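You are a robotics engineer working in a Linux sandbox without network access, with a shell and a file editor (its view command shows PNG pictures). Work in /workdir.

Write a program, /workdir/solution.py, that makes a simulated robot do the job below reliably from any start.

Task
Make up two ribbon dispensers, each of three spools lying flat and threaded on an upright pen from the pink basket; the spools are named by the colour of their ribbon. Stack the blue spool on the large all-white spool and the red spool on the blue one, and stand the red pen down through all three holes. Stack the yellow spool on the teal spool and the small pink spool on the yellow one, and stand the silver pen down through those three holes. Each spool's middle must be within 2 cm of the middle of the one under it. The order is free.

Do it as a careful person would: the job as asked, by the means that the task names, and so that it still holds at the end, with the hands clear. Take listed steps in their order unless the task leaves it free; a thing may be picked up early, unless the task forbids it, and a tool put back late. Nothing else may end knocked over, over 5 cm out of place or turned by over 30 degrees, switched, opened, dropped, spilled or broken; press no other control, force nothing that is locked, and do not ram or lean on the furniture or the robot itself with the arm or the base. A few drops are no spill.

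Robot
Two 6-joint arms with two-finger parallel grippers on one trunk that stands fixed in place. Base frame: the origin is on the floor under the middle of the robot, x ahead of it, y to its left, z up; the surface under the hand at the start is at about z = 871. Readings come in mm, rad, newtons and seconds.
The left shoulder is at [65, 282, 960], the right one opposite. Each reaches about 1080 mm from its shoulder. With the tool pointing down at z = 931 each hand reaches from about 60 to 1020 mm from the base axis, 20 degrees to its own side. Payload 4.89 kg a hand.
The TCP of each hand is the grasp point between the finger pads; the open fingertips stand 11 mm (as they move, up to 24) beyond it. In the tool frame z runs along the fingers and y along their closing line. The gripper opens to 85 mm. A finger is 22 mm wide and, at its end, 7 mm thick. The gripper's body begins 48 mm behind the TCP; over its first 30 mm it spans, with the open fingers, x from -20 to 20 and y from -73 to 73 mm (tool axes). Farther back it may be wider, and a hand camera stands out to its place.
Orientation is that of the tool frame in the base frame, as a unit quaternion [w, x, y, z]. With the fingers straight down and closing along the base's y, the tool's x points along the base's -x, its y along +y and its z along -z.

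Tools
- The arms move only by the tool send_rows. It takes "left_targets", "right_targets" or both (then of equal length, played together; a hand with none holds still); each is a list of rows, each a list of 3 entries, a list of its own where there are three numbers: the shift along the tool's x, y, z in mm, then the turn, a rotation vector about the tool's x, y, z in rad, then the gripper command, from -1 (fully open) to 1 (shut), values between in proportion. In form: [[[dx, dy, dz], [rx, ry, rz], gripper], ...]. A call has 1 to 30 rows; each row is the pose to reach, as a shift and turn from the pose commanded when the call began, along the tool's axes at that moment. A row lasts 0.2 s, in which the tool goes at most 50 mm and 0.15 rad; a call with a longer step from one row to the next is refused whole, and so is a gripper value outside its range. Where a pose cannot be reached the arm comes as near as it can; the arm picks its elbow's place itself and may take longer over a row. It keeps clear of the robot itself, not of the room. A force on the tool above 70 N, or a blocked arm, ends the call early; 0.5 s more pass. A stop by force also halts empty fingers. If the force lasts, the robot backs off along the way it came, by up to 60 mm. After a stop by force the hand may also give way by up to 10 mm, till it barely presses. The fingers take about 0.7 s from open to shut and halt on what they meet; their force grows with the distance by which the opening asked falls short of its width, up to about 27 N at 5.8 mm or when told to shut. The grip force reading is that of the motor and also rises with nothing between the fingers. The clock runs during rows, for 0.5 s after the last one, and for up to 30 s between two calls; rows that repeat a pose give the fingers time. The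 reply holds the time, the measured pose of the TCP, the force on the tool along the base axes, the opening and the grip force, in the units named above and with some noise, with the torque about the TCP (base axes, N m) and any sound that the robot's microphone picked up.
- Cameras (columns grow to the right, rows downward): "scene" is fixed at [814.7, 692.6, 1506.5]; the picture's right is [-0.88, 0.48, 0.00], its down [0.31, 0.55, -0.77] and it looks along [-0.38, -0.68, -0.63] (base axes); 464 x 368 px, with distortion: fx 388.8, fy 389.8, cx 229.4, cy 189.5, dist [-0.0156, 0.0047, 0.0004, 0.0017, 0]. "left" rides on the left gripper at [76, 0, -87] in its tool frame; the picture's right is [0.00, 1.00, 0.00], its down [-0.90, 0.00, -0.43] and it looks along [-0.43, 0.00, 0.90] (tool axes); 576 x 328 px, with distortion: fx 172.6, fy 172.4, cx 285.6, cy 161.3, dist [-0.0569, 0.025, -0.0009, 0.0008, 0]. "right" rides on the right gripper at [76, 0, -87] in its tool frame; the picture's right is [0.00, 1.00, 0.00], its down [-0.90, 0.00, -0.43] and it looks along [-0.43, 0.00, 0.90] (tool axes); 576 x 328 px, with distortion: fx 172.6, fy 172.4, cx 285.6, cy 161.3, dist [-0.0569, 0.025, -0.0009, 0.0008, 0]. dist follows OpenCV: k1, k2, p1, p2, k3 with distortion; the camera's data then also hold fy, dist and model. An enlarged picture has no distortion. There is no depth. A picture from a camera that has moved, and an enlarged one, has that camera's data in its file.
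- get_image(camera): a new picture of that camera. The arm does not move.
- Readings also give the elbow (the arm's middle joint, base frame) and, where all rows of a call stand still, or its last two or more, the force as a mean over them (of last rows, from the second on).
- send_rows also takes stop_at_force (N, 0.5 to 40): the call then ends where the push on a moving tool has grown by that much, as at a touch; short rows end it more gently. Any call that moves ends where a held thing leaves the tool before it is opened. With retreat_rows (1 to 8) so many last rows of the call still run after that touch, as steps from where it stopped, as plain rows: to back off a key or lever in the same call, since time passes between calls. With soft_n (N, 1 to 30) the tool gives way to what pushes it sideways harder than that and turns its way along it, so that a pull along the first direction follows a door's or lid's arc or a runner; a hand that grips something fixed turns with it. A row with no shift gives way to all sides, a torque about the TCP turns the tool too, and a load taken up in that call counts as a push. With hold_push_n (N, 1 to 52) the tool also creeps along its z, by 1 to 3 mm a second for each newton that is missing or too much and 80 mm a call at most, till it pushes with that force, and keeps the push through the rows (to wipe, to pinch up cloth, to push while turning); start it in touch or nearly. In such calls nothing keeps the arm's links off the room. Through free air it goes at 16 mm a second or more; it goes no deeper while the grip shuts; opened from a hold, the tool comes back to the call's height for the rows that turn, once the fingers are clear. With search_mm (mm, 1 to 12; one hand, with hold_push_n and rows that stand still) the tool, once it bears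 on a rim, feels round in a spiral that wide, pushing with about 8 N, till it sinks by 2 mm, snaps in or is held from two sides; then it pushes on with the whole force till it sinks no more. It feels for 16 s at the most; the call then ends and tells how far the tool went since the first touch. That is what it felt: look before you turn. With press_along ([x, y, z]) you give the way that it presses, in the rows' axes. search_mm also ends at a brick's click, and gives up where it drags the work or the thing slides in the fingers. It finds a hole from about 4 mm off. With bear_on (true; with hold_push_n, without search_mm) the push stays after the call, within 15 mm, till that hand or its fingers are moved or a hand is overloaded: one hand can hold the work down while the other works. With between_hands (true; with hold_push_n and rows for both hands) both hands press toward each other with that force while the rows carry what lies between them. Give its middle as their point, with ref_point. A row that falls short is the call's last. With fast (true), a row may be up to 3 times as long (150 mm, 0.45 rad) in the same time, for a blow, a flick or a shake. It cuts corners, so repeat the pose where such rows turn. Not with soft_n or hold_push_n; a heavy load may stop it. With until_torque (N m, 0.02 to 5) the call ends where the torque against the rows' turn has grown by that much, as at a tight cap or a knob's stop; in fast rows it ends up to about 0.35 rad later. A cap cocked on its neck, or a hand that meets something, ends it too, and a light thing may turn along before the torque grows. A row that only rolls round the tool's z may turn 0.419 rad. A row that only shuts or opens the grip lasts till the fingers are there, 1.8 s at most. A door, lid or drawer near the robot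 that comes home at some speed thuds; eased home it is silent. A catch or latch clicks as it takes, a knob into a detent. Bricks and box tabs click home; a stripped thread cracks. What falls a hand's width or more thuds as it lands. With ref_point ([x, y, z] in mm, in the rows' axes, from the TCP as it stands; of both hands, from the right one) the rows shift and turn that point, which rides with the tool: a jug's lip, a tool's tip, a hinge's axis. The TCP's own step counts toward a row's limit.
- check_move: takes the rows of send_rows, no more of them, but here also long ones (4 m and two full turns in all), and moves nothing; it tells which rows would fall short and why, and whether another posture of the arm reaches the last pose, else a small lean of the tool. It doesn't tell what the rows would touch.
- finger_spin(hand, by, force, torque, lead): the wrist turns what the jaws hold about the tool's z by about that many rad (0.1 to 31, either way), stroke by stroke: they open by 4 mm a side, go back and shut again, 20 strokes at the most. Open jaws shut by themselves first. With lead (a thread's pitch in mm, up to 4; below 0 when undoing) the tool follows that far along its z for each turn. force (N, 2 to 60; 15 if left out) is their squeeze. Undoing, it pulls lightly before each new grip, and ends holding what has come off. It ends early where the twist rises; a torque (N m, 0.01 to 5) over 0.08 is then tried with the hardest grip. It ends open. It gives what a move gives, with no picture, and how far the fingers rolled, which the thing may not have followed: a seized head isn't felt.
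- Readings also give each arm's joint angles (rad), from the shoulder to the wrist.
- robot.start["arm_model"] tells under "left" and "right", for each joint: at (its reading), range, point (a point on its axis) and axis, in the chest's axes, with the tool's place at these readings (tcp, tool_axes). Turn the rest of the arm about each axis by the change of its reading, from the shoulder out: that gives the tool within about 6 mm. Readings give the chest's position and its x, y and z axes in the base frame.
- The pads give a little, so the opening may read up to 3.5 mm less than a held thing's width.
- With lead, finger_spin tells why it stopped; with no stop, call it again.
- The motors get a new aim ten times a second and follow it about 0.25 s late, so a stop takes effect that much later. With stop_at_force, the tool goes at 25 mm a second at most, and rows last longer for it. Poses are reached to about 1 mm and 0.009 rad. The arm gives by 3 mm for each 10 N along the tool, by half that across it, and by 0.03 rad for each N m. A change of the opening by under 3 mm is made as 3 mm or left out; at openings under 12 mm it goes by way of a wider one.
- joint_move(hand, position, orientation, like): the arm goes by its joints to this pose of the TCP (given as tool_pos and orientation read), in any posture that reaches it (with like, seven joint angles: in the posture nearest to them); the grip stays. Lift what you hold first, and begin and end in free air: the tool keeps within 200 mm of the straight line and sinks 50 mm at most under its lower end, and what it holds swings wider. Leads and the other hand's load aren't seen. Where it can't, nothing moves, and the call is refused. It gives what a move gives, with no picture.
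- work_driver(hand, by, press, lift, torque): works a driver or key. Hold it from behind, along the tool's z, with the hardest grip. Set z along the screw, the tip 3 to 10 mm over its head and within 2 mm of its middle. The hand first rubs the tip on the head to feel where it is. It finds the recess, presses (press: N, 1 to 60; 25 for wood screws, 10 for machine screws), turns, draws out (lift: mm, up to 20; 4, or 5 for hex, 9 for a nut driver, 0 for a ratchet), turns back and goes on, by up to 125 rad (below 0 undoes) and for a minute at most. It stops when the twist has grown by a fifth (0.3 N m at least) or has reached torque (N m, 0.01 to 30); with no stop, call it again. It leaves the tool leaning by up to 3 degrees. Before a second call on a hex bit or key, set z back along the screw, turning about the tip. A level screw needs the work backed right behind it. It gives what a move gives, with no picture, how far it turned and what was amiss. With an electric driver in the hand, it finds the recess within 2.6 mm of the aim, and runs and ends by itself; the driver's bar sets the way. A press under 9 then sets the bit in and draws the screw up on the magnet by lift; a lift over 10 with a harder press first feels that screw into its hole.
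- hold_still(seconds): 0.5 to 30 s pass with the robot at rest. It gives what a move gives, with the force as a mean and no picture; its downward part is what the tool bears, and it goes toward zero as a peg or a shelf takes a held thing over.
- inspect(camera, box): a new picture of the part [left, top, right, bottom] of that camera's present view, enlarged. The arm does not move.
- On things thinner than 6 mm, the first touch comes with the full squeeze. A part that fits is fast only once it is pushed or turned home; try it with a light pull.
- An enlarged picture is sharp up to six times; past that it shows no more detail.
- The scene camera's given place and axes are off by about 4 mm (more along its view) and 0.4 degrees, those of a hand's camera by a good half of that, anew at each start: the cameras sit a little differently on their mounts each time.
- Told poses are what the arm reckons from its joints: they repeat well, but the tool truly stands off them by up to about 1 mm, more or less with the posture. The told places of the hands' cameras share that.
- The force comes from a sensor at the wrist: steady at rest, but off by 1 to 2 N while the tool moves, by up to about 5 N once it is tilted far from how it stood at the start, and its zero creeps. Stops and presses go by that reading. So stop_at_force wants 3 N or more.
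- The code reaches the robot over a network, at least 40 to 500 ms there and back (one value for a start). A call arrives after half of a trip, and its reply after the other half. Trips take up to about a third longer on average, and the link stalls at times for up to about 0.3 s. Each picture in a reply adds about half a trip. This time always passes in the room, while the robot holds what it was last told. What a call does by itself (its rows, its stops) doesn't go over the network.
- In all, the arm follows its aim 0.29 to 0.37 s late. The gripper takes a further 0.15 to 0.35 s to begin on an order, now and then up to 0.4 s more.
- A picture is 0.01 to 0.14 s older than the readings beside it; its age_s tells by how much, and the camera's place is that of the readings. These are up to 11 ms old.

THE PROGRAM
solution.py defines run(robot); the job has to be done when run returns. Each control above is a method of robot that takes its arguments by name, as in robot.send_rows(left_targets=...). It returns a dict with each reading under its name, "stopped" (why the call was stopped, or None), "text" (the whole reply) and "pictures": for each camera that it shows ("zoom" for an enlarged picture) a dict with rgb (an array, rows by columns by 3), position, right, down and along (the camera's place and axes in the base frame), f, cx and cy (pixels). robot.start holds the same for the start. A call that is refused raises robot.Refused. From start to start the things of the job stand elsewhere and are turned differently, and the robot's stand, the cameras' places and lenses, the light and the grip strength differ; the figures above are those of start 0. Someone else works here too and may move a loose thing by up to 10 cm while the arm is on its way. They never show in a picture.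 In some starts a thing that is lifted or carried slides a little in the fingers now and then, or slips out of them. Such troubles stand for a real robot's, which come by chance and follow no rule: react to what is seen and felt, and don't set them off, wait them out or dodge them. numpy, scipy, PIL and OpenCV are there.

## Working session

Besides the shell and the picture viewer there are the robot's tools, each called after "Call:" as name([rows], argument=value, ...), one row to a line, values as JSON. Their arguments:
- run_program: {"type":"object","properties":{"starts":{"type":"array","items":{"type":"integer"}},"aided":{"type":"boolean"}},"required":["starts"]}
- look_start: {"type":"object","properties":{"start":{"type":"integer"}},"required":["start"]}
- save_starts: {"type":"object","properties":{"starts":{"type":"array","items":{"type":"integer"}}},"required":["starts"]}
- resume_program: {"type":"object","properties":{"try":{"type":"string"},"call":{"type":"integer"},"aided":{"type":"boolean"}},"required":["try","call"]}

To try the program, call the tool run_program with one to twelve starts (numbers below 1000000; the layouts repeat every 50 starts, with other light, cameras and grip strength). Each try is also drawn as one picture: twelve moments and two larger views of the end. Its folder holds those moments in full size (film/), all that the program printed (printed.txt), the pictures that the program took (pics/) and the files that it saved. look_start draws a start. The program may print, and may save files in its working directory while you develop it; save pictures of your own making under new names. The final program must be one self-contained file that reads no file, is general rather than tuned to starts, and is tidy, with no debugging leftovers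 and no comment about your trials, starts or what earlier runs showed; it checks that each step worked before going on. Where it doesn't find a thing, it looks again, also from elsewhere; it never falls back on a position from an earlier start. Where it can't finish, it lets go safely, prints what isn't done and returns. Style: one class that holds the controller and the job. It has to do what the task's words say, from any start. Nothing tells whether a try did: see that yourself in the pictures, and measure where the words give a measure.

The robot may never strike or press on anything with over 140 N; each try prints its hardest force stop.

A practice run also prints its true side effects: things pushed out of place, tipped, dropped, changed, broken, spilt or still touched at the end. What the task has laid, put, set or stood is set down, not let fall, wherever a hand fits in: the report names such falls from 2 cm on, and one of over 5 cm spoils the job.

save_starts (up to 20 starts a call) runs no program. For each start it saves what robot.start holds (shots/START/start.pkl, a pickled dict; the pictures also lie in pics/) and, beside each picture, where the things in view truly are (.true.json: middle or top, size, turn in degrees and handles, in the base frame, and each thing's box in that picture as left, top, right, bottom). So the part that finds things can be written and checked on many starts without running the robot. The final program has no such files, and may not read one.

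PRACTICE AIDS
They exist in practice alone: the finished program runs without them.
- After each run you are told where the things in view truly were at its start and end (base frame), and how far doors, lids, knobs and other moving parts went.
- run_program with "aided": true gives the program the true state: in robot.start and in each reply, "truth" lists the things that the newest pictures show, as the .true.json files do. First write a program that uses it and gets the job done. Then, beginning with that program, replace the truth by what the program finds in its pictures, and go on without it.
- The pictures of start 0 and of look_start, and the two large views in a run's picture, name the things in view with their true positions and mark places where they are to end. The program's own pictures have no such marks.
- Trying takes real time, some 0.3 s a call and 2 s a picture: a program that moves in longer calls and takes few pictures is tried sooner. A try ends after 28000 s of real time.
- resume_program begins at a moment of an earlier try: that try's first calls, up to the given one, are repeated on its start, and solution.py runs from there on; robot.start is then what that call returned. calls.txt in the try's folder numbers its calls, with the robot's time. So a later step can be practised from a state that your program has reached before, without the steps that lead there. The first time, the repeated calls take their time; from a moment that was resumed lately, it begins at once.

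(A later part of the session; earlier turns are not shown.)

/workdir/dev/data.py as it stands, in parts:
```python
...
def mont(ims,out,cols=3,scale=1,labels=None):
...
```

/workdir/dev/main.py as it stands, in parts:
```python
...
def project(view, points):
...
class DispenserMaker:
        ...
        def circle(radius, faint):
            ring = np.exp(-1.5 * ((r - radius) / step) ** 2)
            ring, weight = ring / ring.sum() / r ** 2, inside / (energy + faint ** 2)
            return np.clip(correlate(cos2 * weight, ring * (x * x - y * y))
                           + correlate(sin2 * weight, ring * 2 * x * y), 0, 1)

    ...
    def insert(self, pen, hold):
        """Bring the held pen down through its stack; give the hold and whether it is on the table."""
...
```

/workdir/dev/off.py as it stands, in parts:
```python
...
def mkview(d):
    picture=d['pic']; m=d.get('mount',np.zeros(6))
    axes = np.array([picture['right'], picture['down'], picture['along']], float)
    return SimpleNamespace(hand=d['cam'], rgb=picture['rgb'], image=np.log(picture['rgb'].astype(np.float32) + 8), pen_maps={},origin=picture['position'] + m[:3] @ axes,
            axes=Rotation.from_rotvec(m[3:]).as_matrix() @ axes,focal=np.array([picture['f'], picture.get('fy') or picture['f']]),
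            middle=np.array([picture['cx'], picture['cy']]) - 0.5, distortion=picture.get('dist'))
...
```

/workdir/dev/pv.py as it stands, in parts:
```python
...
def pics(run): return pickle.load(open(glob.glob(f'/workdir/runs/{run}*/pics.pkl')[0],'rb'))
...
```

```bash
cd /workdir && sed -n 900,1333p dev/main.py
```

```text
            ups = (rims - feet) / np.linalg.norm(rims - feet, axis=1, keepdims=True)
            score, a, b = self.best_bar(views, pen, rims, feet + (PENS[pen] - 8) * ups)
            if score > 0.4:
                up = unit(b - a)
                return a - up * (a[2] - BASKET_FLOOR - PEN_RADIUS * np.hypot(*up[:2])) / up[2], up
        return None

    def cells(self):
        middle, yaw = self.basket
        return BASKET_CELLS @ turn(Z, yaw).T + at_height(middle, BASKET_WAIST)

    def lean_way(self, p, R, waist, held):
        """The poses that swing a pinched pen about its waist till it leans towards the left hand."""
        cell = min(self.cells(), key=lambda middle: apart(middle, waist))
        way = []
        for part, lift in ((0.1, 10), (0.25, 14), (0.5, 14), (0.75, 12), (1, 2)):
            direction = unit(held + (leaning(15, 105) - held) * part)
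            pivot = waist + (cell - waist) * min(1, 2 * part) + lift * direction
            Q = swing(held, direction)
            way.append((pivot + Q @ (p - waist), Q @ R))
        return way

    def plan_pinch(self, top, up, waist):
        """The roomiest way for the right hand to nip the top of a leaning pen: the pose, the
        opening and the pen's direction once held. Wide fingers may keep to one side of it; they
        draw it out as they shut, in a plane that holds its waist."""
        nip = top - 16 * up
        others = product(range(-135, 46, 15), (-14, 0, 14, 28), (0, -9, 9, -19, 19), (0, 7))
        plans = []
        for pinch in (*SURE_PINCHES, *others):
            yaw, tilt, aside, edge = pinch
            _, across, along = (waist - nip) @ down(yaw, tilt)
            roll = np.arcsin(aside / np.hypot(across, along)) - np.arctan2(across, along)
            R = down(yaw, tilt) @ turn(X, np.degrees(roll))
            width = 22 + 2.1 * abs(aside)
            p = nip + R @ [edge, aside, -fingertip(width)]
            held = unit(nip + aside * R[:, 1] - waist)
            if -5 < -np.degrees(np.arcsin(held @ R[:, 0])) < (26 if edge else 45):
                room = min(self.clearance(RIGHT, p - back * R[:, 2], R, width) for back in (0, 40))
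                room = min(room, *(self.clearance(RIGHT, *pose, 9) + 4
                                   for pose in self.lean_way(p, R, waist, held)[::2]))
                if pinch in SURE_PINCHES and room > -5:
                    return p, R, width, held
                merit = min(room, 8) + 0.1 * room - 0.05 * abs(aside) - 0.3 * edge
                plans.append((merit, p, R, width, held))
        merit, *plan = max(plans, key=lambda plan: plan[0])
        if merit < -10:
            raise RuntimeError('there is no room to take hold of the pen in the basket')
        return plan

    def lean_over(self, pen, foot, up):
        """With the right hand, lean a pen in its cell towards the left hand."""
        top = foot + PENS[pen] * up
        waist = foot + up * (BASKET_WAIST - foot[2]) / up[2]
        p, R, self.opening[RIGHT], held = self.plan_pinch(top, up, waist)
        self.must_move(RIGHT, (p + [-20, 70, 70], R), (p - 40 * R[:, 2], R))
        error = self.sideways_error(RIGHT, pen, top - 70 * up, top - 5 * up)
        if error is not None and self.feel_in(RIGHT, p + error, R, R[:, 2]):
            self.grip(RIGHT, 0)
            if self.holds(RIGHT, 9):
                self.move(RIGHT, *((q + error, Q) for q, Q in self.lean_way(p, R, waist, held)),
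                          pace=10)
            self.grip(RIGHT, 25 if self.holds(RIGHT, 9) else 35)
        self.back_out(RIGHT, 45)
        self.shift(RIGHT, np.array([-15, 40, 50]))

    def draw_from_basket(self, pen, foot, up):
        """Take a pen with the left hand and give the hold; or first lean it within its reach."""
        lean = np.degrees(np.arcsin(up @ leaning(90, LEFT_APPROACH + 180)))
        if lean < 11:
            self.lean_over(pen, foot, up)
            return None
        self.rest(RIGHT)
        top = foot + PENS[pen] * up
        R = swing(Z, up) @ down(LEFT_APPROACH, np.clip(58 - lean, 27, 42))
        p = top - PEN_STUB * up - (fingertip(9) - 13) * R[:, 2]
        self.opening[LEFT] = 30
        ready = p - 100 * R[:, 2]
        self.must_move(LEFT, (at_height(ready + 80 * Y, 1130), R), (ready, R), (p - 45 * R[:, 2], R))
        error = self.sideways_error(LEFT, pen, foot + 75 * up, top - 15 * up)
        if error is not None and self.feel_in(LEFT, p + error, R, R[:, 2]):
            self.grip(LEFT, 0)
            if self.holds(LEFT, 9):
                hold = R.T @ (foot - p), R.T @ up
                clear = at_height(self.basket[0] + 10 * (X + Y), TABLE + 118)
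                if self.move(LEFT, (p + error + 72 * up, R), pace=12):
                    self.move(LEFT, upright(hold, LEFT_APPROACH, clear), pace=20)
                return hold
            self.grip(LEFT, 30)
        self.back_out(LEFT, 70)
        return None

    # ---------------------------------------------------------------- pens that have fallen

    @staticmethod
    def lying_signs(view, pen, grid):
        """How much each point of a grid looks like a pen that lies along the grid's rows."""
        step = np.linalg.norm(grid[0, 1] - grid[0, 0])
        pixels, inside = sample(view, grid)
        pixels = cv2.GaussianBlur(pixels, (0, 0), 2 / step, sigmaY=0.9 / step)
        red, green, blue = pixels.transpose(2, 0, 1)

        def sides(values, gap):
            return np.array([np.roll(values, side * round(gap / step), 0) for side in (-1, 1)])

        def over(values, others, least, full):
            return np.clip(((values - others).min(0) - least) / (full - least), 0, 1)

        signs = inside & coloured(pixels, pen)
        if pen == 'red pen':
            return signs * over(red - green, sides(red - green, 7.5), 0, 0.5)
        # Silver is a little bluer than the table, with a light back between two shaded flanks.
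        light = pixels.mean(-1)
        return (signs * over(blue - red, sides(blue - red, 7.5), -0.01, 0.02)
                * over(light, sides(light, 4.5), -0.01, 0.05)
                * (0.3 + 0.7 * over(sides(light, 9), sides(light, 4.5), -0.01, 0.03)))

    def spot_lying(self, view, pen, near, reach, step, yaws):
        """The score, middle and direction of the line on the table that looks most like a pen."""
        matches = []
        for yaw in yaws:
            grid = lattice(reach + PENS[pen] / 2, reach + 10, step) @ turn(Z, yaw).T
            grid += at_height(near, TABLE + PEN_RADIUS)
            signs = self.lying_signs(view, pen, grid) * (grid[..., 1] > self.basket[0][1] - 60)
            length = round((PENS[pen] - 15) / step)
            scores = cv2.GaussianBlur(correlate(signs, np.ones((1, length)) / length),
                                      (0, 0), 1 / step)
            best = np.unravel_index(scores.argmax(), scores.shape)
            matches.append((scores[best], grid[best], turn(Z, yaw) @ X))
        return max(matches, key=lambda match: match[0])

    def fit_lying(self, views, pen, near, yaw):
        """The score, tip and direction of a pen that lies about there: each view gives a plane
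        that holds it, and the groove under its cap tells how it lies along them."""
        matches = [self.spot_lying(view, pen, near, 40, 0.75, yaw + np.arange(-15, 15, 0.6))
                   for view in views]
        best = max(match[0] for match in matches)
        planes = [(0.02 * Z, at_height(near, TABLE + PEN_RADIUS))]
        planes += [(score * unit(np.cross(along, point - view.origin)), point)
                   for view, (score, point, along) in zip(views, matches) if score > 0.45 * best]
        up = np.linalg.svd([normal for normal, _ in planes])[2][-1]
        planes.append((up, near))
        middle = np.linalg.lstsq([n for n, _ in planes], [n @ p for n, p in planes], rcond=None)[0]
        length, fits = PENS[pen], []
        for up in (up, -up):
            line = middle + np.arange(-160, 161)[:, None] * up
            signs, grooves = [], []
            for view in views:
                across = unit(np.cross(up, middle - view.origin))
                strip = line + np.arange(-10, 11)[:, None, None] * across
                signs.append(self.lying_signs(view, pen, strip)[9:12].max(0))
                light = sample(view, strip[8:13])[0].max(-1).mean(0)
                grooves.append(np.minimum(np.roll(light, 3), np.roll(light, -3)) - light)
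            barrel = np.correlate(np.sort(signs, 0)[-2:].mean(0), np.arange(length) > 7) / length
            groove = np.median(grooves, 0)[round(0.68 * length):][:len(barrel)]
            scores = barrel + 0.15 * np.tanh(np.maximum(groove, 0) / 0.08)
            fits.append((scores.max(), line[scores.argmax()], up))
        return max(fits, key=lambda fit: fit[0])

    def look_down(self, at, ways, distance, half):
        """Views of a place on the table, from the hand that reaches it more easily."""
        at = np.maximum(at, [0, self.basket[0][1] + 110, 0])
        hand = min(ARM_BASE, key=lambda hand: max(apart(at, ARM_BASE[hand]), 780))
        self.rest(OTHER[hand])
        self.opening[hand] = 85
        return [self.look_from(hand, at, *way, distance, half) for way in ways]

    def find_lying(self, pen):
        """Look for a pen round where it fell, and then all along the table. Give its tip, its
        direction and the close views of it."""
        fell = self.fallen.get(pen, self.basket[0])
        spools = np.mean(self.places, 0)
        for near in (fell, fell + 120 * X, *np.linspace(self.basket[0] + 60 * X, spools, 4),
                     spools + 150 * X):
            near = at_height(near, TABLE)
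            view, = self.look_down(near, [(-55, 86)], 370, 250)
            score, near, along = self.spot_lying(view, pen, near, 220, 1.5, np.arange(0, 180, 1.5))
            if score > 0.17:
                views = self.look_down(near, [(-55, 86), (-110, 62), (0, 62)], 320, 120)
                score, tip, up = self.fit_lying(views, pen, near, heading(along))
                if score > 0.5 and TABLE - 8 < tip[2] < TABLE + 110:
                    return tip, up, views
        raise RuntimeError(f'the {pen} was not found')

    def lying_room(self, hand, hold, tip, up):
        """The room that a hand has for a hold on a lying pen, and above it."""
        p, R = carrying(hold, tip, up, -Z)
        poses = (p, R), (p + 45 * Z, R), within_reach(hand, p + 130 * Z, R)
        return min(self.clearance(hand, *pose, 20) for pose in poses)

    def plan_pick_up(self, pen, tip, up, views):
        """The hand and the hold for a lying pen, and whether that hold will do for threading."""
        length = PENS[pen]
        choices = [(LEFT, 50, length - PEN_STUB)]
        choices += product(ARM_BASE, (-90, 90), np.arange(20, length - 10, 10))

        def merit(choice):
            hand, angle, along = choice
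            spot = tip + along * up
            # Where something stands beside the pen, the views of the table top disagree.
            floor = lattice(14, 20, 2) @ turn(Z, heading(up)).T + at_height(spot, TABLE)
            light = np.array([sample(view, floor)[0].mean(-1) for view in views])
            clutter = (light - np.median(light, (1, 2), keepdims=True)).std(0).mean()
            return (min(self.lying_room(hand, corner_hold(angle, along), tip, up), 14)
                    - 100 * clutter + 6 * (angle == 50) - 2 * (hand == RIGHT)
                    - 0.04 * abs(along - length / 2)
                    - sum(15 for place, _ in self.bad_grasps if apart(place, spot) < 15))

        choices = [(hand, angle, along) for hand, angle, along in choices
                   if self.lying_room(hand, corner_hold(angle, along), tip, up) > 0]
        if not choices:
            raise RuntimeError(f'the {pen} lies out of reach')
        hand, angle, along = max(choices, key=merit)
        return hand, corner_hold(angle, along), angle == 50

    def pick_up_pen(self, pen):
        """Take a lying pen by its top and give the hold; or first lay it where that can be done."""
        tip, up, views = self.find_lying(pen)
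        length = PENS[pen]
        self.fallen[pen] = tip + length / 2 * up
        hand, hold, ready = self.plan_pick_up(pen, tip, up, views)
        p, R = carrying(hold, tip, up, -Z)
        above = within_reach(hand, at_height(p, 1130), R)
        self.rest(OTHER[hand])
        self.rise(hand)
        self.opening[hand] = 20
        self.must_move(hand, above)
        if self.move(hand, (p + 45 * Z, R), touch=8):
            error = self.sideways_error(hand, pen, tip + 10 * up, tip + (length - 5) * up)
            if self.feel_in(hand, p if error is None else p + error, R, -Z, play=9):
                hold = R.T @ (tip - at_height(p, self.aim[hand][0][2])), hold[1]
                self.grip(hand, 0)
        if not self.holds(hand, 9):
            self.bad_grasps.append((p + fingertip(9) * R[:, 2], 0))
            self.grip(hand, 20)
        self.move(hand, (p + 45 * Z, R), above, pace=20)
        if not self.holds(hand, 9):
            return None
        if not ready:
            self.lay_pen(hand, pen, hold)
            return None
        free = np.array([600, 200, 1210])
        self.move(LEFT, (free, down(LEFT_APPROACH, -40)),
                  (free, upright(hold, LEFT_APPROACH, free)[1]), pace=25)
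        return hold

    def lay_pen(self, hand, pen, hold):
        """Lay the held pen on the bare table, between two of the places where spools lay."""
        length = PENS[pen]
        options = []
        for a, b in permutations(self.places, 2):
            up = unit(b - a)
            tip = (a + b - length * up) / 2 + PEN_RADIUS * Z
            line = np.linspace(tip, tip + length * up, 20)
            room = min(self.lying_room(hand, hold, tip, up),
                       self.lying_room(LEFT, corner_hold(50, length - PEN_STUB), tip, up),
                       *(apart(line, top).min() - SPOOLS[name][0] / 2
                         for name, top in self.top.items()))
            options.append((room - 0.05 * abs(apart(a, b) - length), tip, up))
        _, tip, up = max(options, key=lambda option: option[0])
        p, R = carrying(hold, tip, up, -Z)
        start, start_R = self.aim[hand]
        high = max(start[2], 1100 + length * abs(start_R[2] @ hold[1]))
        self.move(hand, within_reach(hand, at_height(start, high), start_R),
                  within_reach(hand, at_height(p, high), R), (p + 45 * Z, R), pace=25)
        self.fallen[pen] = self.aim[hand][0]
        self.put_down(hand)
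        self.shift(hand, 45 * Z, pace=15)

    # ---------------------------------------------------------------- threading

    def threading_yaw(self, hold, hole):
        options = []
        for yaw in range(-70, 21, 10):
            room = min(self.clearance(LEFT, *upright(hold, yaw, at_height(hole, z)), 35, hole)
                       for z in (TABLE, hole[2] + 25))
            options.append((room - 0.05 * abs(yaw + 25), yaw))
        return max(options)[1]

    def sight_pen(self, pen, spool, hold, side):
        """Measure the held pen against the hole under it, from the hand and from the side."""
        hole = self.top[spool]
        views = [self.look(LEFT, hole + 45 * Z, 75)]
        if not self.track(views[0], spool, 12):
            return None
        hole = self.top[spool]
        views.append(self.look_from(RIGHT, hole + 60 * Z, side, 30, 280, 105))
        seen = self.spot(views[1], spool, hole, 12, depth=14)
        if seen:
            ray = seen[0] - views[1].origin
            views[1].origin += hole - views[1].origin - unit(ray) * ((hole - views[1].origin) @ unit(ray))
        p, R = self.pose(LEFT)
        tip, up = p + R @ hold[0], R @ hold[1]
        free = PENS[pen] - PEN_STUB
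        score, a, b = self.bar_near(views, pen, tip + 18 * up, tip + (free - 25) * up, 36, 8)
        if score < 0.3:
            return None
        return R.T @ (a - 18 * unit(b - a) - p), R.T @ unit(b - a)

    def insert(self, pen, hold):
        """Bring the held pen down through its stack; give the hold and whether it is on the table."""
        spool = DISPENSERS[pen][-1]
        hole = self.top[spool]
        yaw = self.threading_yaw(hold, hole)
        p, R = self.aim[LEFT]
        tip = p + R @ hold[0]
        high = max(hole[2] + 24, self.carry_height(tip, hole, 0))
        if not self.move(LEFT, (p + max(0, high - tip[2]) * Z, R),
                         upright(hold, yaw, at_height(hole, high)),
                         upright(hold, yaw, hole + 24 * Z), pace=25):
            return hold, False
        seen = self.sight_pen(pen, spool, hold, max(yaw + 75, 30))
        if seen is None:
            self.track(self.look(LEFT), spool, 130)
            return hold, False
        hold, hole = seen, self.top[spool]
        p, R = self.pose(LEFT)
        if apart(p + R @ hold[0], hole) > 4 or angle_between(R @ hold[1], Z) > 3:
            return hold, False
        over = upright(hold, yaw, hole + 20 * Z)
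        if self.move(LEFT, over, pace=10):
            self.move(LEFT, (over[0] - (hole[2] + 32 - TABLE) * Z, over[1]), pace=10, touch=4)
        p, R = self.pose(LEFT)
        if (p + R @ hold[0])[2] < TABLE + 18:
            return hold, True
        if self.holds(LEFT, 9):
            self.move(LEFT, over, pace=10)
        return hold, False

    def thread(self, pen, hold):
        """Stand the held pen in its stack, or else lay it on the table; see what came of it."""
        for _ in range(8):
            if not self.holds(LEFT, 9):
                break
            hold, standing = self.insert(pen, hold)
            if standing:
                break
        else:
            self.rest(RIGHT)
            self.lay_pen(LEFT, pen, hold)
            self.check(pen)
            return
        p, R = self.aim[LEFT]
        self.fallen[pen] = p + R @ hold[0]
        self.grip(LEFT, 30)
        self.back_out(LEFT, 60)
        self.rest(RIGHT)
        hole = self.top[DISPENSERS[pen][-1]]
        if apart(self.fallen[pen], hole) < 100:
            self.standing[pen] = at_height(hole, TABLE)
            self.check(pen)

    def check(self, pen):
        """Look whether a dispenser stands complete, and keep what is seen."""
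        spool = DISPENSERS[pen][-1]
        views, seen = [], False
        self.opening[LEFT] = 85
        for towards in (-70, 10):
            views.append(self.look_from(LEFT, self.top[spool] + 30 * Z, towards, 48, 290, 90))
            seen |= self.track(views[-1], spool, 25)
        if not seen:
            self.locate(spool, self.top[spool])
        hole = self.top[spool]
        score, a, b = self.bar_near(views, pen, hole + 6 * Z,
                                    at_height(hole, TABLE + PENS[pen] - 8), 10, 30)
        up = unit(b - a)
        if score > 0.3 and angle_between(up, Z) < 18 and apart(a, hole) < 0.15 * SPOOLS[spool][0] + 2:
            self.standing[pen] = at_height(hole, TABLE)
            self.fallen.pop(pen, None)
        else:
            self.standing.pop(pen, None)
            self.fallen.setdefault(pen, hole)

    # ---------------------------------------------------------------- the job

    def fetch(self, pen):
        """Try to get a pen into the left hand, from the basket or from where it fell."""
        self.rest(LEFT)
        if pen not in self.fallen or apart(self.fallen[pen], self.basket[0]) < 150:
            found = self.find_in_basket(pen)
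            if found:
                return self.draw_from_basket(pen, *found)
        return self.pick_up_pen(pen)

    def stand_pen(self, pen):
        """See to it that a pen stands through its three spools."""
        base, middle, top = DISPENSERS[pen]
        for _ in range(8):
            if pen in self.standing:
                return
            if not (self.lies_on(middle, base, 10) and self.lies_on(top, middle, 10)):
                raise RuntimeError(f'the spools for the {pen} are not stacked')
            hold = self.fetch(pen)
            if hold:
                self.thread(pen, hold)

    def attempt(self, step, *what):
        """Do a step; if it fails, say why, and leave both hands empty and at rest."""
        try:
            step(*what)
            return True
        except (RuntimeError, self.robot.Refused) as trouble:
            print('Trouble:', trouble)
            self.withdraw()
            return False

    def withdraw(self):
        for hand in ARM_BASE:
            if self.opening[hand] == 0:
                self.put_down(hand)
            self.rise(hand)
            self.move(hand, (REST[hand], down()))

    def run(self):
        if self.attempt(self.survey) or self.attempt(self.survey):
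            for _ in range(3):
                for layer in (1, 2):
                    for pen, spools in DISPENSERS.items():
                        if pen not in self.standing:
                            self.attempt(self.stack, spools[layer], spools[layer - 1])
                for pen in DISPENSERS:
                    self.attempt(self.stand_pen, pen)
                for pen in list(self.standing)[:-1]:
                    self.attempt(self.check, pen)
                if len(self.standing) == len(DISPENSERS):
                    break
        self.withdraw()
        for pen, spools in DISPENSERS.items():
            if pen not in self.standing:
                print(f'Not done: the dispenser of the {", ".join(spools)} spools and the {pen}.')


def run(robot):
    DispenserMaker(robot).run()
```

```bash
cd /workdir && cat dev/dbg.py dev/h1.py dev/h2.py dev/mk.sh dev/lg.sh dev/pv.py dev/off.py tmp/s1.py tmp/ed.py; ls runs | tail -30
```

```text
# ======== development wrapper ========
import pickle, time, traceback, builtins
np.set_printoptions(precision=1,suppress=True,linewidth=220)
CAP=900; LOG=[]; PICS=[]; TRUE={}
def log(*a,show=False):
    t=' '.join(str(x) for x in a).replace('array','').replace('np.float64','').replace('\n',' '); LOG.append(t)
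    if show: builtins.print(t[:200])
def truth_of(r):
    T={}
    for t in r.get('truth') or []:
        if t['name']=='ribbon spool': T[[n for n,v in SPOOLS.items() if v[:2]==(t['size'][0],t['size'][2])][0]]=t
        elif t['name']=='pen': T['red pen' if t['size'][2]==150 else 'silver pen']=t
        elif t['name'] not in('key','magazine','wired bead ring','sticker sheet','book'): T[t['name']]=t
    return T
def plan_drops(g): return {}
class Tap:
    def __init__(s,robot): s.r=robot; s.start=robot.start; s.Refused=robot.Refused; s.n=0; s.t=0; s.ctx=[]; s.note(robot.start); s.snaps={}; s.plan=plan_drops(np.random.default_rng(int(robot.start['pictures']['scene']['rgb'].sum()) if 'scene' in robot.start['pictures'] else 0))
    def note(s,r):
        for k,t in truth_of(r).items():
            if k in TRUE and np.linalg.norm(np.array(t['centre'])-TRUE[k]['centre'])>1.5: log('      TRUE',k,TRUE[k]['centre'],'->',t['centre'],'tilt',t['tilt'],'yaw',t['yaw'])
            TRUE[k]=t
    def drop(s,k):
        # test harness: opens the hand part way along a carry, to practise the recovery
        if 'left_targets' not in k or not s.ctx or s.job.opening[LEFT]!=0 or 'stop_at_force' in k: return
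        c=[x for x in s.ctx if x.startswith(('put_spool','draw_from','thread'))]
        if not c: return
        w=c[-1].split(); what=' '.join(w[1:3]) if w[2:3]==['pen'] else w[1]
        if what not in s.plan: return
        rows=k['left_targets']; P=np.array([[0,0,0]]+[r[0] for r in rows]); d=np.cumsum(np.linalg.norm(np.diff(P,axis=0),axis=1))
        if d[-1]<s.plan[what]: s.plan[what]-=d[-1]; return
        i=int(np.argmax(d>=s.plan.pop(what))); o=0.2 if 'pen' in what else -1
        rows=[[a,b,o if j>=i else g] for j,(a,b,g) in enumerate(rows+rows[-1:]*4)][:min(i+4,30)]
        s.r.send_rows(left_targets=rows); r=s.r.send_rows(left_targets=[[[0,0,0],[0,0,0],1]]); s.n+=1
        r['stopped']='HARNESS let go of '+what; return r
    def __getattr__(s,name):
        def call(**k):
            if s.t>CAP: raise KeyboardInterrupt
            r=s.drop(k) if name=='send_rows' else None
            r=r or getattr(s.r,name)(**k); s.n+=1; s.t=r.get('time_s',s.t)
            if name=='send_rows':
                h='left' if 'left_targets' in k else 'right'
                extra=[l for l in r['text'].split('\n') if l and not l.startswith(('left','right','chest','time_s','stopped','truth'))]
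                st=(r['stopped'] or '')[:110]
                log(f"#{s.n} {s.t:.1f} {h[0]}",r[h+'_tool_pos'],'F',r[h+'_ft_force'],'w',r[h+'_grip_width'],'rows',len(k[h+'_targets']),k.get('stop_at_force',''),st,extra or '',show=bool(extra) or (bool(st) and 'as was asked' not in st))
            else:
                P=r['pictures']; PICS.append(dict(n=s.n,ctx='/'.join(s.ctx),cam=k['camera'],pic=P.get('zoom') or P[k['camera']],zoom='zoom' in P,T=truth_of(r),mount=s.job.mount[k['camera']].copy(),pose=s.job.pose(k['camera'])))
                log(f"#{s.n} {s.t:.1f} pic {len(PICS)-1}",k['camera'],k.get('box','')); s.note(r)
            return r
        return call
def trace(name,quiet=False,after=None):
    f=getattr(DispenserMaker,name); static=isinstance(DispenserMaker.__dict__[name],staticmethod)
    def short(a): return [x for x in a if isinstance(x,(str,int,float)) or (isinstance(x,np.ndarray) and x.size<4)]
    def g(self,*a,**k):
        tap=self.robot
        if not quiet:
            log('>'*(len(tap.ctx)+1),name,*short(a)); tap.ctx.append(name+''.join(' '+x for x in a if isinstance(x,str)))
            tap.snaps.setdefault(tap.n,pickle.dumps({k:v for k,v in self.__dict__.items() if k not in('robot','lens','reading')}))
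        try: r=f(*a,**k) if static else f(self,*a,**k)
        finally:
            if not quiet: tap.ctx.pop()
        if r is not None or quiet or after:
            with np.printoptions(precision=2): log('   =',name,*(short(a) if quiet else []),'->',r[:2] if name=='find_lying' else r,after(self,a,r) if after else '')
        return r
    setattr(DispenserMaker,name,g)
def _spool(self,a,r):
    n=a[1]; return (n,self.top[n],'ERR',self.top[n]-self.normal[n]*SPOOLS[n][1]/2-TRUE[n]['centre']) if n in TRUE else (n,self.top[n])
def _pen(self,a,r):
    if r is None or a[0] not in TRUE: return ''
    t=TRUE[a[0]]; return 'ERR',r[0]+r[1]*PENS[a[0]]/2-t['centre'],'tilt %.1f'%angle_between(r[1],Z),t['tilt'],'az %.0f'%heading(r[1])
def _held(self,a,r):
    if r is None: return 'NONE'
    p,R=self.pose(LEFT); tip,up=p+R@r[0],R@r[1]; return 'tip-hole',tip-self.top[a[1]],_pen(self,a,(tip,up))
for n in('survey','locate','pick_spool','put_spool','transfer','stack','find_basket','lean_over','draw_from_basket','thread','insert','lay_pen','pick_up_pen','withdraw'): trace(n)
trace('check',after=lambda s,a,r:list(s.standing)); trace('find_in_basket',after=_pen); trace('find_lying',after=_pen); trace('sight_pen',after=_held)
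trace('calibrate',True,lambda s,a,r:[m*([1]*3+[300]*3) for m in s.mount.values()]+[(n,s.top[n][:2]-TRUE[n]['centre'][:2]) for n in s.top if n in TRUE])
for n in('plan_transfer','fit_face','best_bar','sideways_error','spot_basket','threading_yaw','spot_lying','fit_lying','plan_pick_up','plan_pinch','feel_in'): trace(n,True)
trace('note_spool',True,_spool)
def run(robot):
    tap=Tap(robot); job=tap.job=DispenserMaker(tap); t0=time.time()
    try: job.run()
    except KeyboardInterrupt: log('CAPPED',show=True)
    except Exception: log(traceback.format_exc()[-900:]); builtins.print(traceback.format_exc()[-900:])
    finally:
        log('end calls',tap.n,'pics',len(PICS),'sim %.0f'%tap.t,'standing',list(job.standing),{k:sum(('> '+k+' ') in l for l in LOG) for k in('transfer','locate','lean_over','sight_pen','pick_up_pen','lay_pen')},show=True)
        pickle.dump(PICS,open('pics.pkl','wb')); pickle.dump(tap.snaps,open('snaps.pkl','wb')); open('log.txt','w').write('\n'.join(LOG))

def plan_drops(g):
    d={p:g.uniform(60,620) for p in PENS}
    for n in g.choice(['yellow','blue','pink','red'],2,replace=False): d[str(n)]=g.uniform(50,280)
    return d

def plan_drops(g): return {p:g.uniform(60,620) for p in PENS}
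#!/bin/sh
cd /workdir && cat dev/main.py dev/dbg.py $1 > solution.py && python -c "import ast;ast.parse(open('solution.py').read())" && echo built
#!/bin/sh
grep -v 'TRUE \(key\|maga\|wired\|stick\)' /workdir/runs/$1*/log.txt | grep -v '= spot_basket' | sed 's/-> None//' | cut -c1-${2:-230}
import sys,pickle,glob; sys.path.insert(0,'/workdir/dev')
from data import mont
import numpy as np, cv2
def pics(run): return pickle.load(open(glob.glob(f'/workdir/runs/{run}*/pics.pkl')[0],'rb'))
if __name__=='__main__':
    ims=[];lab=[]
    for a in sys.argv[2:]:
        run,ids=a.split(':'); P=pics(run)
        for i in ids.split(','):
            m=P[int(i)]['pic']['rgb']; s=420/max(m.shape[:2]); ims.append(cv2.resize(m,None,fx=s,fy=s,interpolation=cv2.INTER_AREA)); lab.append(run[-7:]+':'+i)
    mont(ims,'/workdir/tmp/v.png',int(sys.argv[1]),1,lab)
import sys,time; sys.path.insert(0,'/workdir/dev')
from pv import *
from main import *
import main
np.set_printoptions(precision=2,suppress=True,linewidth=200)
def mkview(d):
    picture=d['pic']; m=d.get('mount',np.zeros(6))
    axes = np.array([picture['right'], picture['down'], picture['along']], float)
    return SimpleNamespace(hand=d['cam'], rgb=picture['rgb'], image=np.log(picture['rgb'].astype(np.float32) + 8), pen_maps={},origin=picture['position'] + m[:3] @ axes,
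            axes=Rotation.from_rotvec(m[3:]).as_matrix() @ axes,focal=np.array([picture['f'], picture.get('fy') or picture['f']]),
            middle=np.array([picture['cx'], picture['cy']]) - 0.5, distortion=picture.get('dist'))
J=DispenserMaker.__new__(DispenserMaker)
import sys,re,glob
for f in sorted(glob.glob('/workdir/runs/%s*/log.txt'%sys.argv[1])):
    print('==',f.split('/')[-2]); on=0; n=0; last=''
    for l in open(f):
        l=l.rstrip()
        if 'HARNESS' in l: print(l[:45],l[-22:]); n=0; on=1; continue
        if not on: continue
        o=None
        if 'TRUE' in l and ' pen [' in l and 'basket' not in l: o='T '+l.split('TRUE')[1].split('[')[0]+l.split('->')[1]
        elif '= find_lying' in l: o='F '+re.sub(r'[()\[\] ]+',' ',l.split('->')[1])
        elif '> lay_pen' in l or '> thread' in l or '> withdraw' in l: o=l[:30]
        elif 'thud' in l: o='thud '+l[:45]
        if o and o!=last:
            n+=1; last=o
            if n<int(sys.argv[2]): print('  ',o[:130])
s=open('/workdir/dev/main.py').read()
def rep(a,b,n=1):
    global s
    assert s.count(a)==n,(s.count(a),a); s=s.replace(a,b)
def between(a,b,new):
    global s
    i=s.index(a); j=s.index(b,i); s=s[:i]+new+s[j:]
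def done():
    import ast; ast.parse(s); open('/workdir/dev/main.py','w').write(s)
011_start19
011_start20
011_start21
011_start22
011_start23
011_start24
012_start25
012_start26
012_start27
012_start28
012_start29
012_start52
012_start53
012_start54
012_start55
012_start56
012_start57
012_start58
013_start59
013_start60
013_start61
013_start62
013_start63
013_start64
013_start65
013_start66
013_start67
013_start68
013_start69
013_start70
```

```bash
cd /workdir && ls runs/013_start61 runs/013_start61/film | head -40; sh dev/lg.sh 013_start61 170 | grep -n -A60 HARNESS | grep -v 'fit_face\|note_spool' | head -110
```

```text
runs/013_start61:
calls.txt
film
film.png
log.txt
pics
pics.pkl
printed.txt
snaps.pkl
solution.py

runs/013_start61/film:
00_0s.png
01_29s.png
02_70s.png
03_94s.png
04_120s.png
05_149s.png
06_213s.png
07_280s.png
08_352s.png
09_437s.png
10_617s.png
11_703s.png
263:#113 202.8 l [754.5, -68.2, 1141.8] F [-0.5, -1.3, -0.9] w 0.0 rows 23  HARNESS let go of silver pen 
264-   = insert -> ((([ 93.12,  -0.  , 124.18]), ([-0.64,  0.  , -0.77])), False) 
265-#114 204.3 l [754.5, -68.3, 1141.8] F [-0.4, -1.3, -0.8] w 30.0 rows 1   
266-#115 206.3 l [723.0, -45.9, 1187.5] F [-0.2, -0.9, -0.5] w 30.0 rows 7   
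267-#116 210.0 l [478.6, 399.0, 1179.1] F [0.3, -0.3, -0.1] w 30.0 rows 15   
268-> pick_up_pen silver pen
269->> find_lying silver pen
270-#117 213.3 r [760.6, -105.3, 1140.0] F [0.2, -0.3, 0.1] w 84.8 rows 13   
271-#118 213.3 pic 32 right [177, 14, 413, 250]
272-      TRUE silver pen [705.0, -303.0, 956.0] -> [773.0, -106.0, 875.0] tilt 90 yaw -42.0
273-   = spot_lying silver pen [761.15 -72.22 871.  ] 220 1.5 -> (np.float32(0.17604679), ([854.81, -20.56, 874.8 ]), ([0.73, 0.69, 0.  ])) 
274-#119 220.8 r [783.6, -90.3, 1093.8] F [0.2, 0.0, 0.1] w 84.8 rows 4   
275-#120 220.8 pic 33 right [274, 75, 404, 205]
276-#121 223.6 r [730.3, -46.9, 1088.7] F [0.5, 0.3, -0.1] w 84.8 rows 10   
277-#122 223.6 pic 34 right [276, 0, 449, 137]
278-#123 227.5 r [797.6, -20.6, 1089.2] F [-0.4, -0.2, 1.0] w 84.8 rows 16   
279-#124 227.5 pic 35 right [220, 65, 351, 196]
280-   = spot_lying silver pen [854.81 -20.56 874.8 ] 40 0.75 -> (np.float32(0.18504971), ([852.64, -22.62, 874.8 ]), ([0.73, 0.69, 0.  ])) 
281-   = spot_lying silver pen [854.81 -20.56 874.8 ] 40 0.75 -> (np.float32(0.17737307), ([826.29, -46.32, 874.8 ]), ([0.67, 0.74, 0.  ])) 
282-   = spot_lying silver pen [854.81 -20.56 874.8 ] 40 0.75 -> (np.float32(0.22028294), ([849.82, -25.1 , 874.8 ]), ([0.74, 0.67, 0.  ])) 
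283-   = fit_lying silver pen [854.81 -20.56 874.8 ] 43.5 -> (np.float32(0.37384826), ([915.62,  35.06, 863.41]), ([-0.73, -0.68,  0.07])) 
284-#125 232.7 r [777.6, -144.2, 1140.0] F [0.7, 0.2, -0.4] w 84.8 rows 10   
285-#126 232.7 pic 36 right [228, 30, 460, 262]
286-   = spot_lying silver pen [881.15 -72.22 871.  ] 220 1.5 -> (np.float32(0.15401503), ([ 611.66, -243.43,  874.8 ]), ([0.21, 0.98, 0.  ])) 
287-#127 238.9 r [772.4, -207.5, 1139.5] F [0.4, 0.1, -0.2] w 84.8 rows 4   
288-#128 238.9 pic 37 right [167, 12, 404, 249]
289-   = spot_lying silver pen [ 754.5 -291.5  871. ] 220 1.5 -> (np.float32(0.1636302), ([781.17, -47.52, 874.8 ]), ([-0.89,  0.45,  0.  ])) 
290-#129 244.9 r [751.4, -145.6, 1140.0] F [0.4, -0.5, -0.3] w 84.8 rows 4   
291-#130 244.9 pic 38 right [167, 13, 404, 249]
292-   = spot_lying silver pen [ 733.96 -120.55  871.  ] 220 1.5 -> (np.float32(0.1668652), ([869.35,  42.  , 874.8 ]), ([-0.98,  0.18,  0.  ])) 
293-#131 252.7 r [409.3, -284.5, 1228.6] F [0.5, -0.3, 0.2] w 84.8 rows 12   
294-#132 255.9 l [687.3, 49.4, 1139.5] F [0.4, -0.5, 0.4] w 85.3 rows 13   
295-#133 255.9 pic 39 left [180, 37, 411, 267]
296-   = spot_lying silver pen [713.41  50.41 871.  ] 220 1.5 -> (np.float32(0.20453237), ([784.63, -92.43, 874.8 ]), ([0.67, 0.74, 0.  ])) 
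297-#134 264.5 l [479.3, 400.1, 1179.7] F [-0.2, -0.3, 0.1] w 85.3 rows 13   
298-#135 267.8 r [795.2, -123.6, 1093.9] F [0.4, -0.2, -0.2] w 84.8 rows 13   
299-#136 267.8 pic 40 right [224, 67, 355, 198]
300-#137 270.6 r [742.4, -69.5, 1089.5] F [0.5, 0.0, -0.1] w 84.8 rows 10   
301-#138 270.6 pic 41 right [241, 31, 386, 176]
302-#139 274.5 r [727.4, -92.9, 1089.7] F [0.1, 0.0, 1.2] w 84.8 rows 16   
303-#140 274.5 pic 42 right [220, 64, 351, 195]
304-   = spot_lying silver pen [784.63 -92.43 874.8 ] 40 0.75 -> (np.float32(0.1662867), ([791.08, -85.12, 874.8 ]), ([0.66, 0.75, 0.  ])) 
305-   = spot_lying silver pen [784.63 -92.43 874.8 ] 40 0.75 -> (np.float32(0.18538412), ([804.53, -70.99, 874.8 ]), ([0.66, 0.75, 0.  ])) 
306-   = spot_lying silver pen [784.63 -92.43 874.8 ] 40 0.75 -> (np.float32(0.20947303), ([798.95, -72.81, 874.8 ]), ([0.71, 0.71, 0.  ])) 
307-   = fit_lying silver pen [784.63 -92.43 874.8 ] 48.00000000000001 -> (np.float32(0.34132734), ([ 754.3 , -129.63,  858.06]), ([0.64, 0.75, 0.16])) 
308-#141 280.2 r [410.5, -285.1, 1230.3] F [0.5, 0.0, 0.0] w 84.8 rows 12   
309-#142 282.8 l [710.9, 196.1, 1139.4] F [0.4, -0.3, 0.4] w 85.3 rows 10   
310-#143 282.8 pic 43 left [166, 12, 403, 249]
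311-   = spot_lying silver pen [692.87 221.36 871.  ] 220 1.5 -> (np.float32(0.11985438), ([874.45,  30.47, 874.8 ]), ([0.97, 0.23, 0.  ])) 
312-#144 289.1 l [769.1, 222.4, 1139.6] F [0.3, -0.4, 0.2] w 85.3 rows 4   
313-#145 289.1 pic 44 left [199, 52, 425, 277]
314-   = spot_lying silver pen [842.87 221.36 871.  ] 220 1.5 -> (np.float32(0.20769791), ([846.61, -31.62, 874.8 ]), ([0.74, 0.67, 0.  ])) 
315-#146 296.5 l [480.2, 399.9, 1179.2] F [0.1, -0.5, 0.1] w 85.3 rows 11   
316-#147 300.0 r [789.1, -94.5, 1094.0] F [0.0, -0.1, -0.4] w 84.8 rows 14   
317-#148 300.0 pic 45 right [266, 74, 396, 204]
318-#149 302.8 r [730.6, -52.9, 1088.9] F [0.5, 0.2, -0.1] w 84.8 rows 10   
319-#150 302.8 pic 46 right [272, 0, 442, 142]
320-#151 306.7 r [788.9, -31.8, 1089.1] F [-0.3, -0.2, 0.7] w 84.8 rows 16   
321-#152 306.7 pic 47 right [220, 65, 351, 196]
322-   = spot_lying silver pen [846.61 -31.62 874.8 ] 40 0.75 -> (np.float32(0.19571437), ([851.  , -24.29, 874.8 ]), ([0.72, 0.69, 0.  ])) 
323-   = spot_lying silver pen [846.61 -31.62 874.8 ] 40 0.75 -> (np.float32(0.18058829), ([809.08, -65.45, 874.8 ]), ([0.67, 0.74, 0.  ])) 
--
375:#183 369.6 l [683.0, -36.1, 1120.1] F [-0.1, -1.5, 0.0] w 0.0 rows 24  HARNESS let go of red pen 
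376-   = insert -> ((([ 58.33,  -0.  , 123.42]), ([-0.46,  0.  , -0.89])), False) 
377-#184 370.9 l [683.0, -36.0, 1120.1] F [-0.3, -1.5, -0.1] w 30.0 rows 1   
378-#185 372.9 l [660.3, -20.9, 1173.0] F [-0.5, -1.6, -0.6] w 30.0 rows 7   
379-#186 376.4 l [481.5, 400.3, 1180.4] F [0.2, -0.8, 0.2] w 30.0 rows 14   
380-> pick_up_pen red pen
381->> find_lying red pen
382-#187 379.9 l [642.0, -16.0, 1139.1] F [0.6, -0.6, 0.4] w 85.3 rows 14   
383-#188 379.9 pic 56 left [183, 52, 409, 278]
384-      TRUE red pen [696.0, -273.0, 941.0] -> [660.0, -40.0, 877.0] tilt 88 yaw -34.0
385-   = spot_lying red pen [687.7  -39.11 871.  ] 220 1.5 -> (np.float32(0.7173897), ([662.29, -36.92, 874.8 ]), ([0.54, 0.84, 0.  ])) 
386-#189 385.1 l [654.6, -42.7, 1093.8] F [0.6, 0.0, 1.0] w 85.3 rows 4   
387-#190 385.1 pic 57 left [227, 85, 355, 213]
388-#191 387.9 l [682.2, 17.6, 1088.5] F [0.1, -1.0, -0.3] w 85.3 rows 10   
389-#192 387.9 pic 58 left [219, 65, 351, 196]
390-#193 391.9 l [605.0, -37.2, 1089.0] F [-0.2, -1.0, 0.5] w 85.3 rows 16   
391-#194 391.9 pic 59 left [220, 65, 351, 196]
392-   = spot_lying red pen [662.29 -36.92 874.8 ] 40 0.75 -> (np.float32(0.89023525), ([661.1 , -38.83, 874.8 ]), ([0.53, 0.85, 0.  ])) 
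393-   = spot_lying red pen [662.29 -36.92 874.8 ] 40 0.75 -> (np.float32(0.8541841), ([659.01, -39.28, 874.8 ]), ([0.54, 0.84, 0.  ])) 
394-   = spot_lying red pen [662.29 -36.92 874.8 ] 40 0.75 -> (np.float32(0.9729892), ([662.51, -37.96, 874.8 ]), ([0.54, 0.84, 0.  ])) 
395-   = fit_lying red pen [662.29 -36.92 874.8 ] 57.0 -> (np.float32(1.0763566), ([ 619.84, -102.57,  876.61]), ([0.53, 0.85, 0.05])) 
396-   = find_lying -> (([ 619.84, -102.57,  876.61]), ([0.53, 0.85, 0.05])) ('ERR', ([-0.75,  1.15,  3.1 ]), 'tilt 87.3', 88, 'az 58')
397-   = plan_pick_up red pen [ 619.84 -102.57  876.61] [0.53 0.85 0.05] -> ('left', (([ 90.02,   0.  , 100.37]), ([-0.77,  0.  , -0.64])), True) 
398-#195 397.8 l [689.8, 10.2, 1130.2] F [0.5, -0.8, -2.1] w 20.4 rows 12   
399-#196 405.8 l [689.1, 10.0, 947.4] F [0.4, -0.5, -1.8] w 20.4 rows 5 8  
400-#197 405.8 pic 60 left [230, 97, 340, 208]
401-   = sideways_error left red pen [625.09 -94.07 877.07] [696.04  20.61 883.36] -> [ 1.49 -0.92  0.  ] 
402-#198 408.4 l [691.1, 9.5, 901.6] F [0.4, -0.7, -1.9] w 20.4 rows 2 5  
403-   = feel_in left [691.     9.14 901.83] [-0. -0. -1.] -> True 
404-#199 409.9 l [691.2, 9.6, 901.4] F [0.4, -0.5, -1.9] w 8.8 rows 1   
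405-#200 413.5 l [689.9, 9.9, 1129.9] F [0.2, -0.7, -2.1] w 8.8 rows 15   
406-#201 415.2 l [662.9, 63.5, 1151.0] F [0.9, -0.6, -1.8] w 7.6 rows 30   
407-   = pick_up_pen -> (([ 90.09,  -0.  , 100.28]), ([-0.77,  0.  , -0.64])) 
408-> thread red pen
409->> insert red pen
410-   = threading_yaw [668.96 202.72 955.  ] -> -20 
411-#202 419.5 l [651.6, 209.7, 1112.9] F [-0.7, -1.6, -0.1] w 7.6 rows 18   
412->>> sight_pen red pen red 55
413-#203 419.5 pic 61 left [202, 0, 367, 162]
414-      TRUE red pen [660.0, -40.0, 877.0] -> [673.0, 202.0, 1054.0] tilt 2 yaw -143.0
417-#204 422.9 r [593.5, 98.2, 1145.9] F [-2.1, -0.9, 2.2] w 84.8 rows 13   
418-#205 422.9 pic 62 right [219, 65, 350, 196]
420-   = best_bar red pen -> ((0.8519733487501179), ([671.38, 203.02, 996.96]), ([ 672.89,  201.69, 1080.36])) 
421-   = sight_pen -> (([ 89.66,   1.  , 101.27]), ([-0.78, -0.01, -0.62])) ('tip-hole', ([ 3.03,  0.45, 23.97]), ('ERR', ([-0.59,  0.12,  0.94]), 'tilt 1.4', 2, 'az -41'))
422-#206 425.0 l [646.4, 210.8, 1108.4] F [-0.6, -1.4, 0.2] w 7.6 rows 3   
423-#207 430.2 l [646.4, 210.9, 1004.7] F [-0.3, -0.9, 1.0] w 7.6 rows 12 4 stopped in row 12 (left hand): the force on the tool changed by as much as was asked; the commande
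424-   = insert -> ((([ 89.66,   1.  , 101.27]), ([-0.78, -0.01, -0.62])), True) 
425-#208 431.6 l [646.3, 210.9, 1004.7] F [-0.4, -1.0, 0.2] w 30.4 rows 1   
```

```bash
cd /workdir && cat > tmp/w1.py <<'E'
import sys; sys.path.insert(0,'/workdir/dev')
from off import *
ims=[];lab=[]
for run,ids in (('013_start61',(32,37,40,41)),('013_start64',None),('013_start70',None)):
    P=pics(run)
    if ids is None:
        ids=[i for i,d in enumerate(P) if 'find_lying silver' in d['ctx']][:4]
    for i in ids:
        d=P[i]; v=mkview(d); m=d['pic']['rgb'].copy(); 
        s=480/max(m.shape[:2]); m=cv2.resize(m,None,fx=s,fy=s,interpolation=cv2.INTER_AREA)
        t=d['T'].get('silver pen')
        if t:
            uv=project(v,np.array([t['centre']],float))[0]*s
            cv2.circle(m,tuple(int(x) for x in uv),14,(0,255,0),1)
        ims.append(m); lab.append(f'{run[-2:]}:{i}')
mont(ims,'/workdir/tmp/v.png',4,1,lab)
E
dev/py tmp/w1.py
```

```text
(no output)
```

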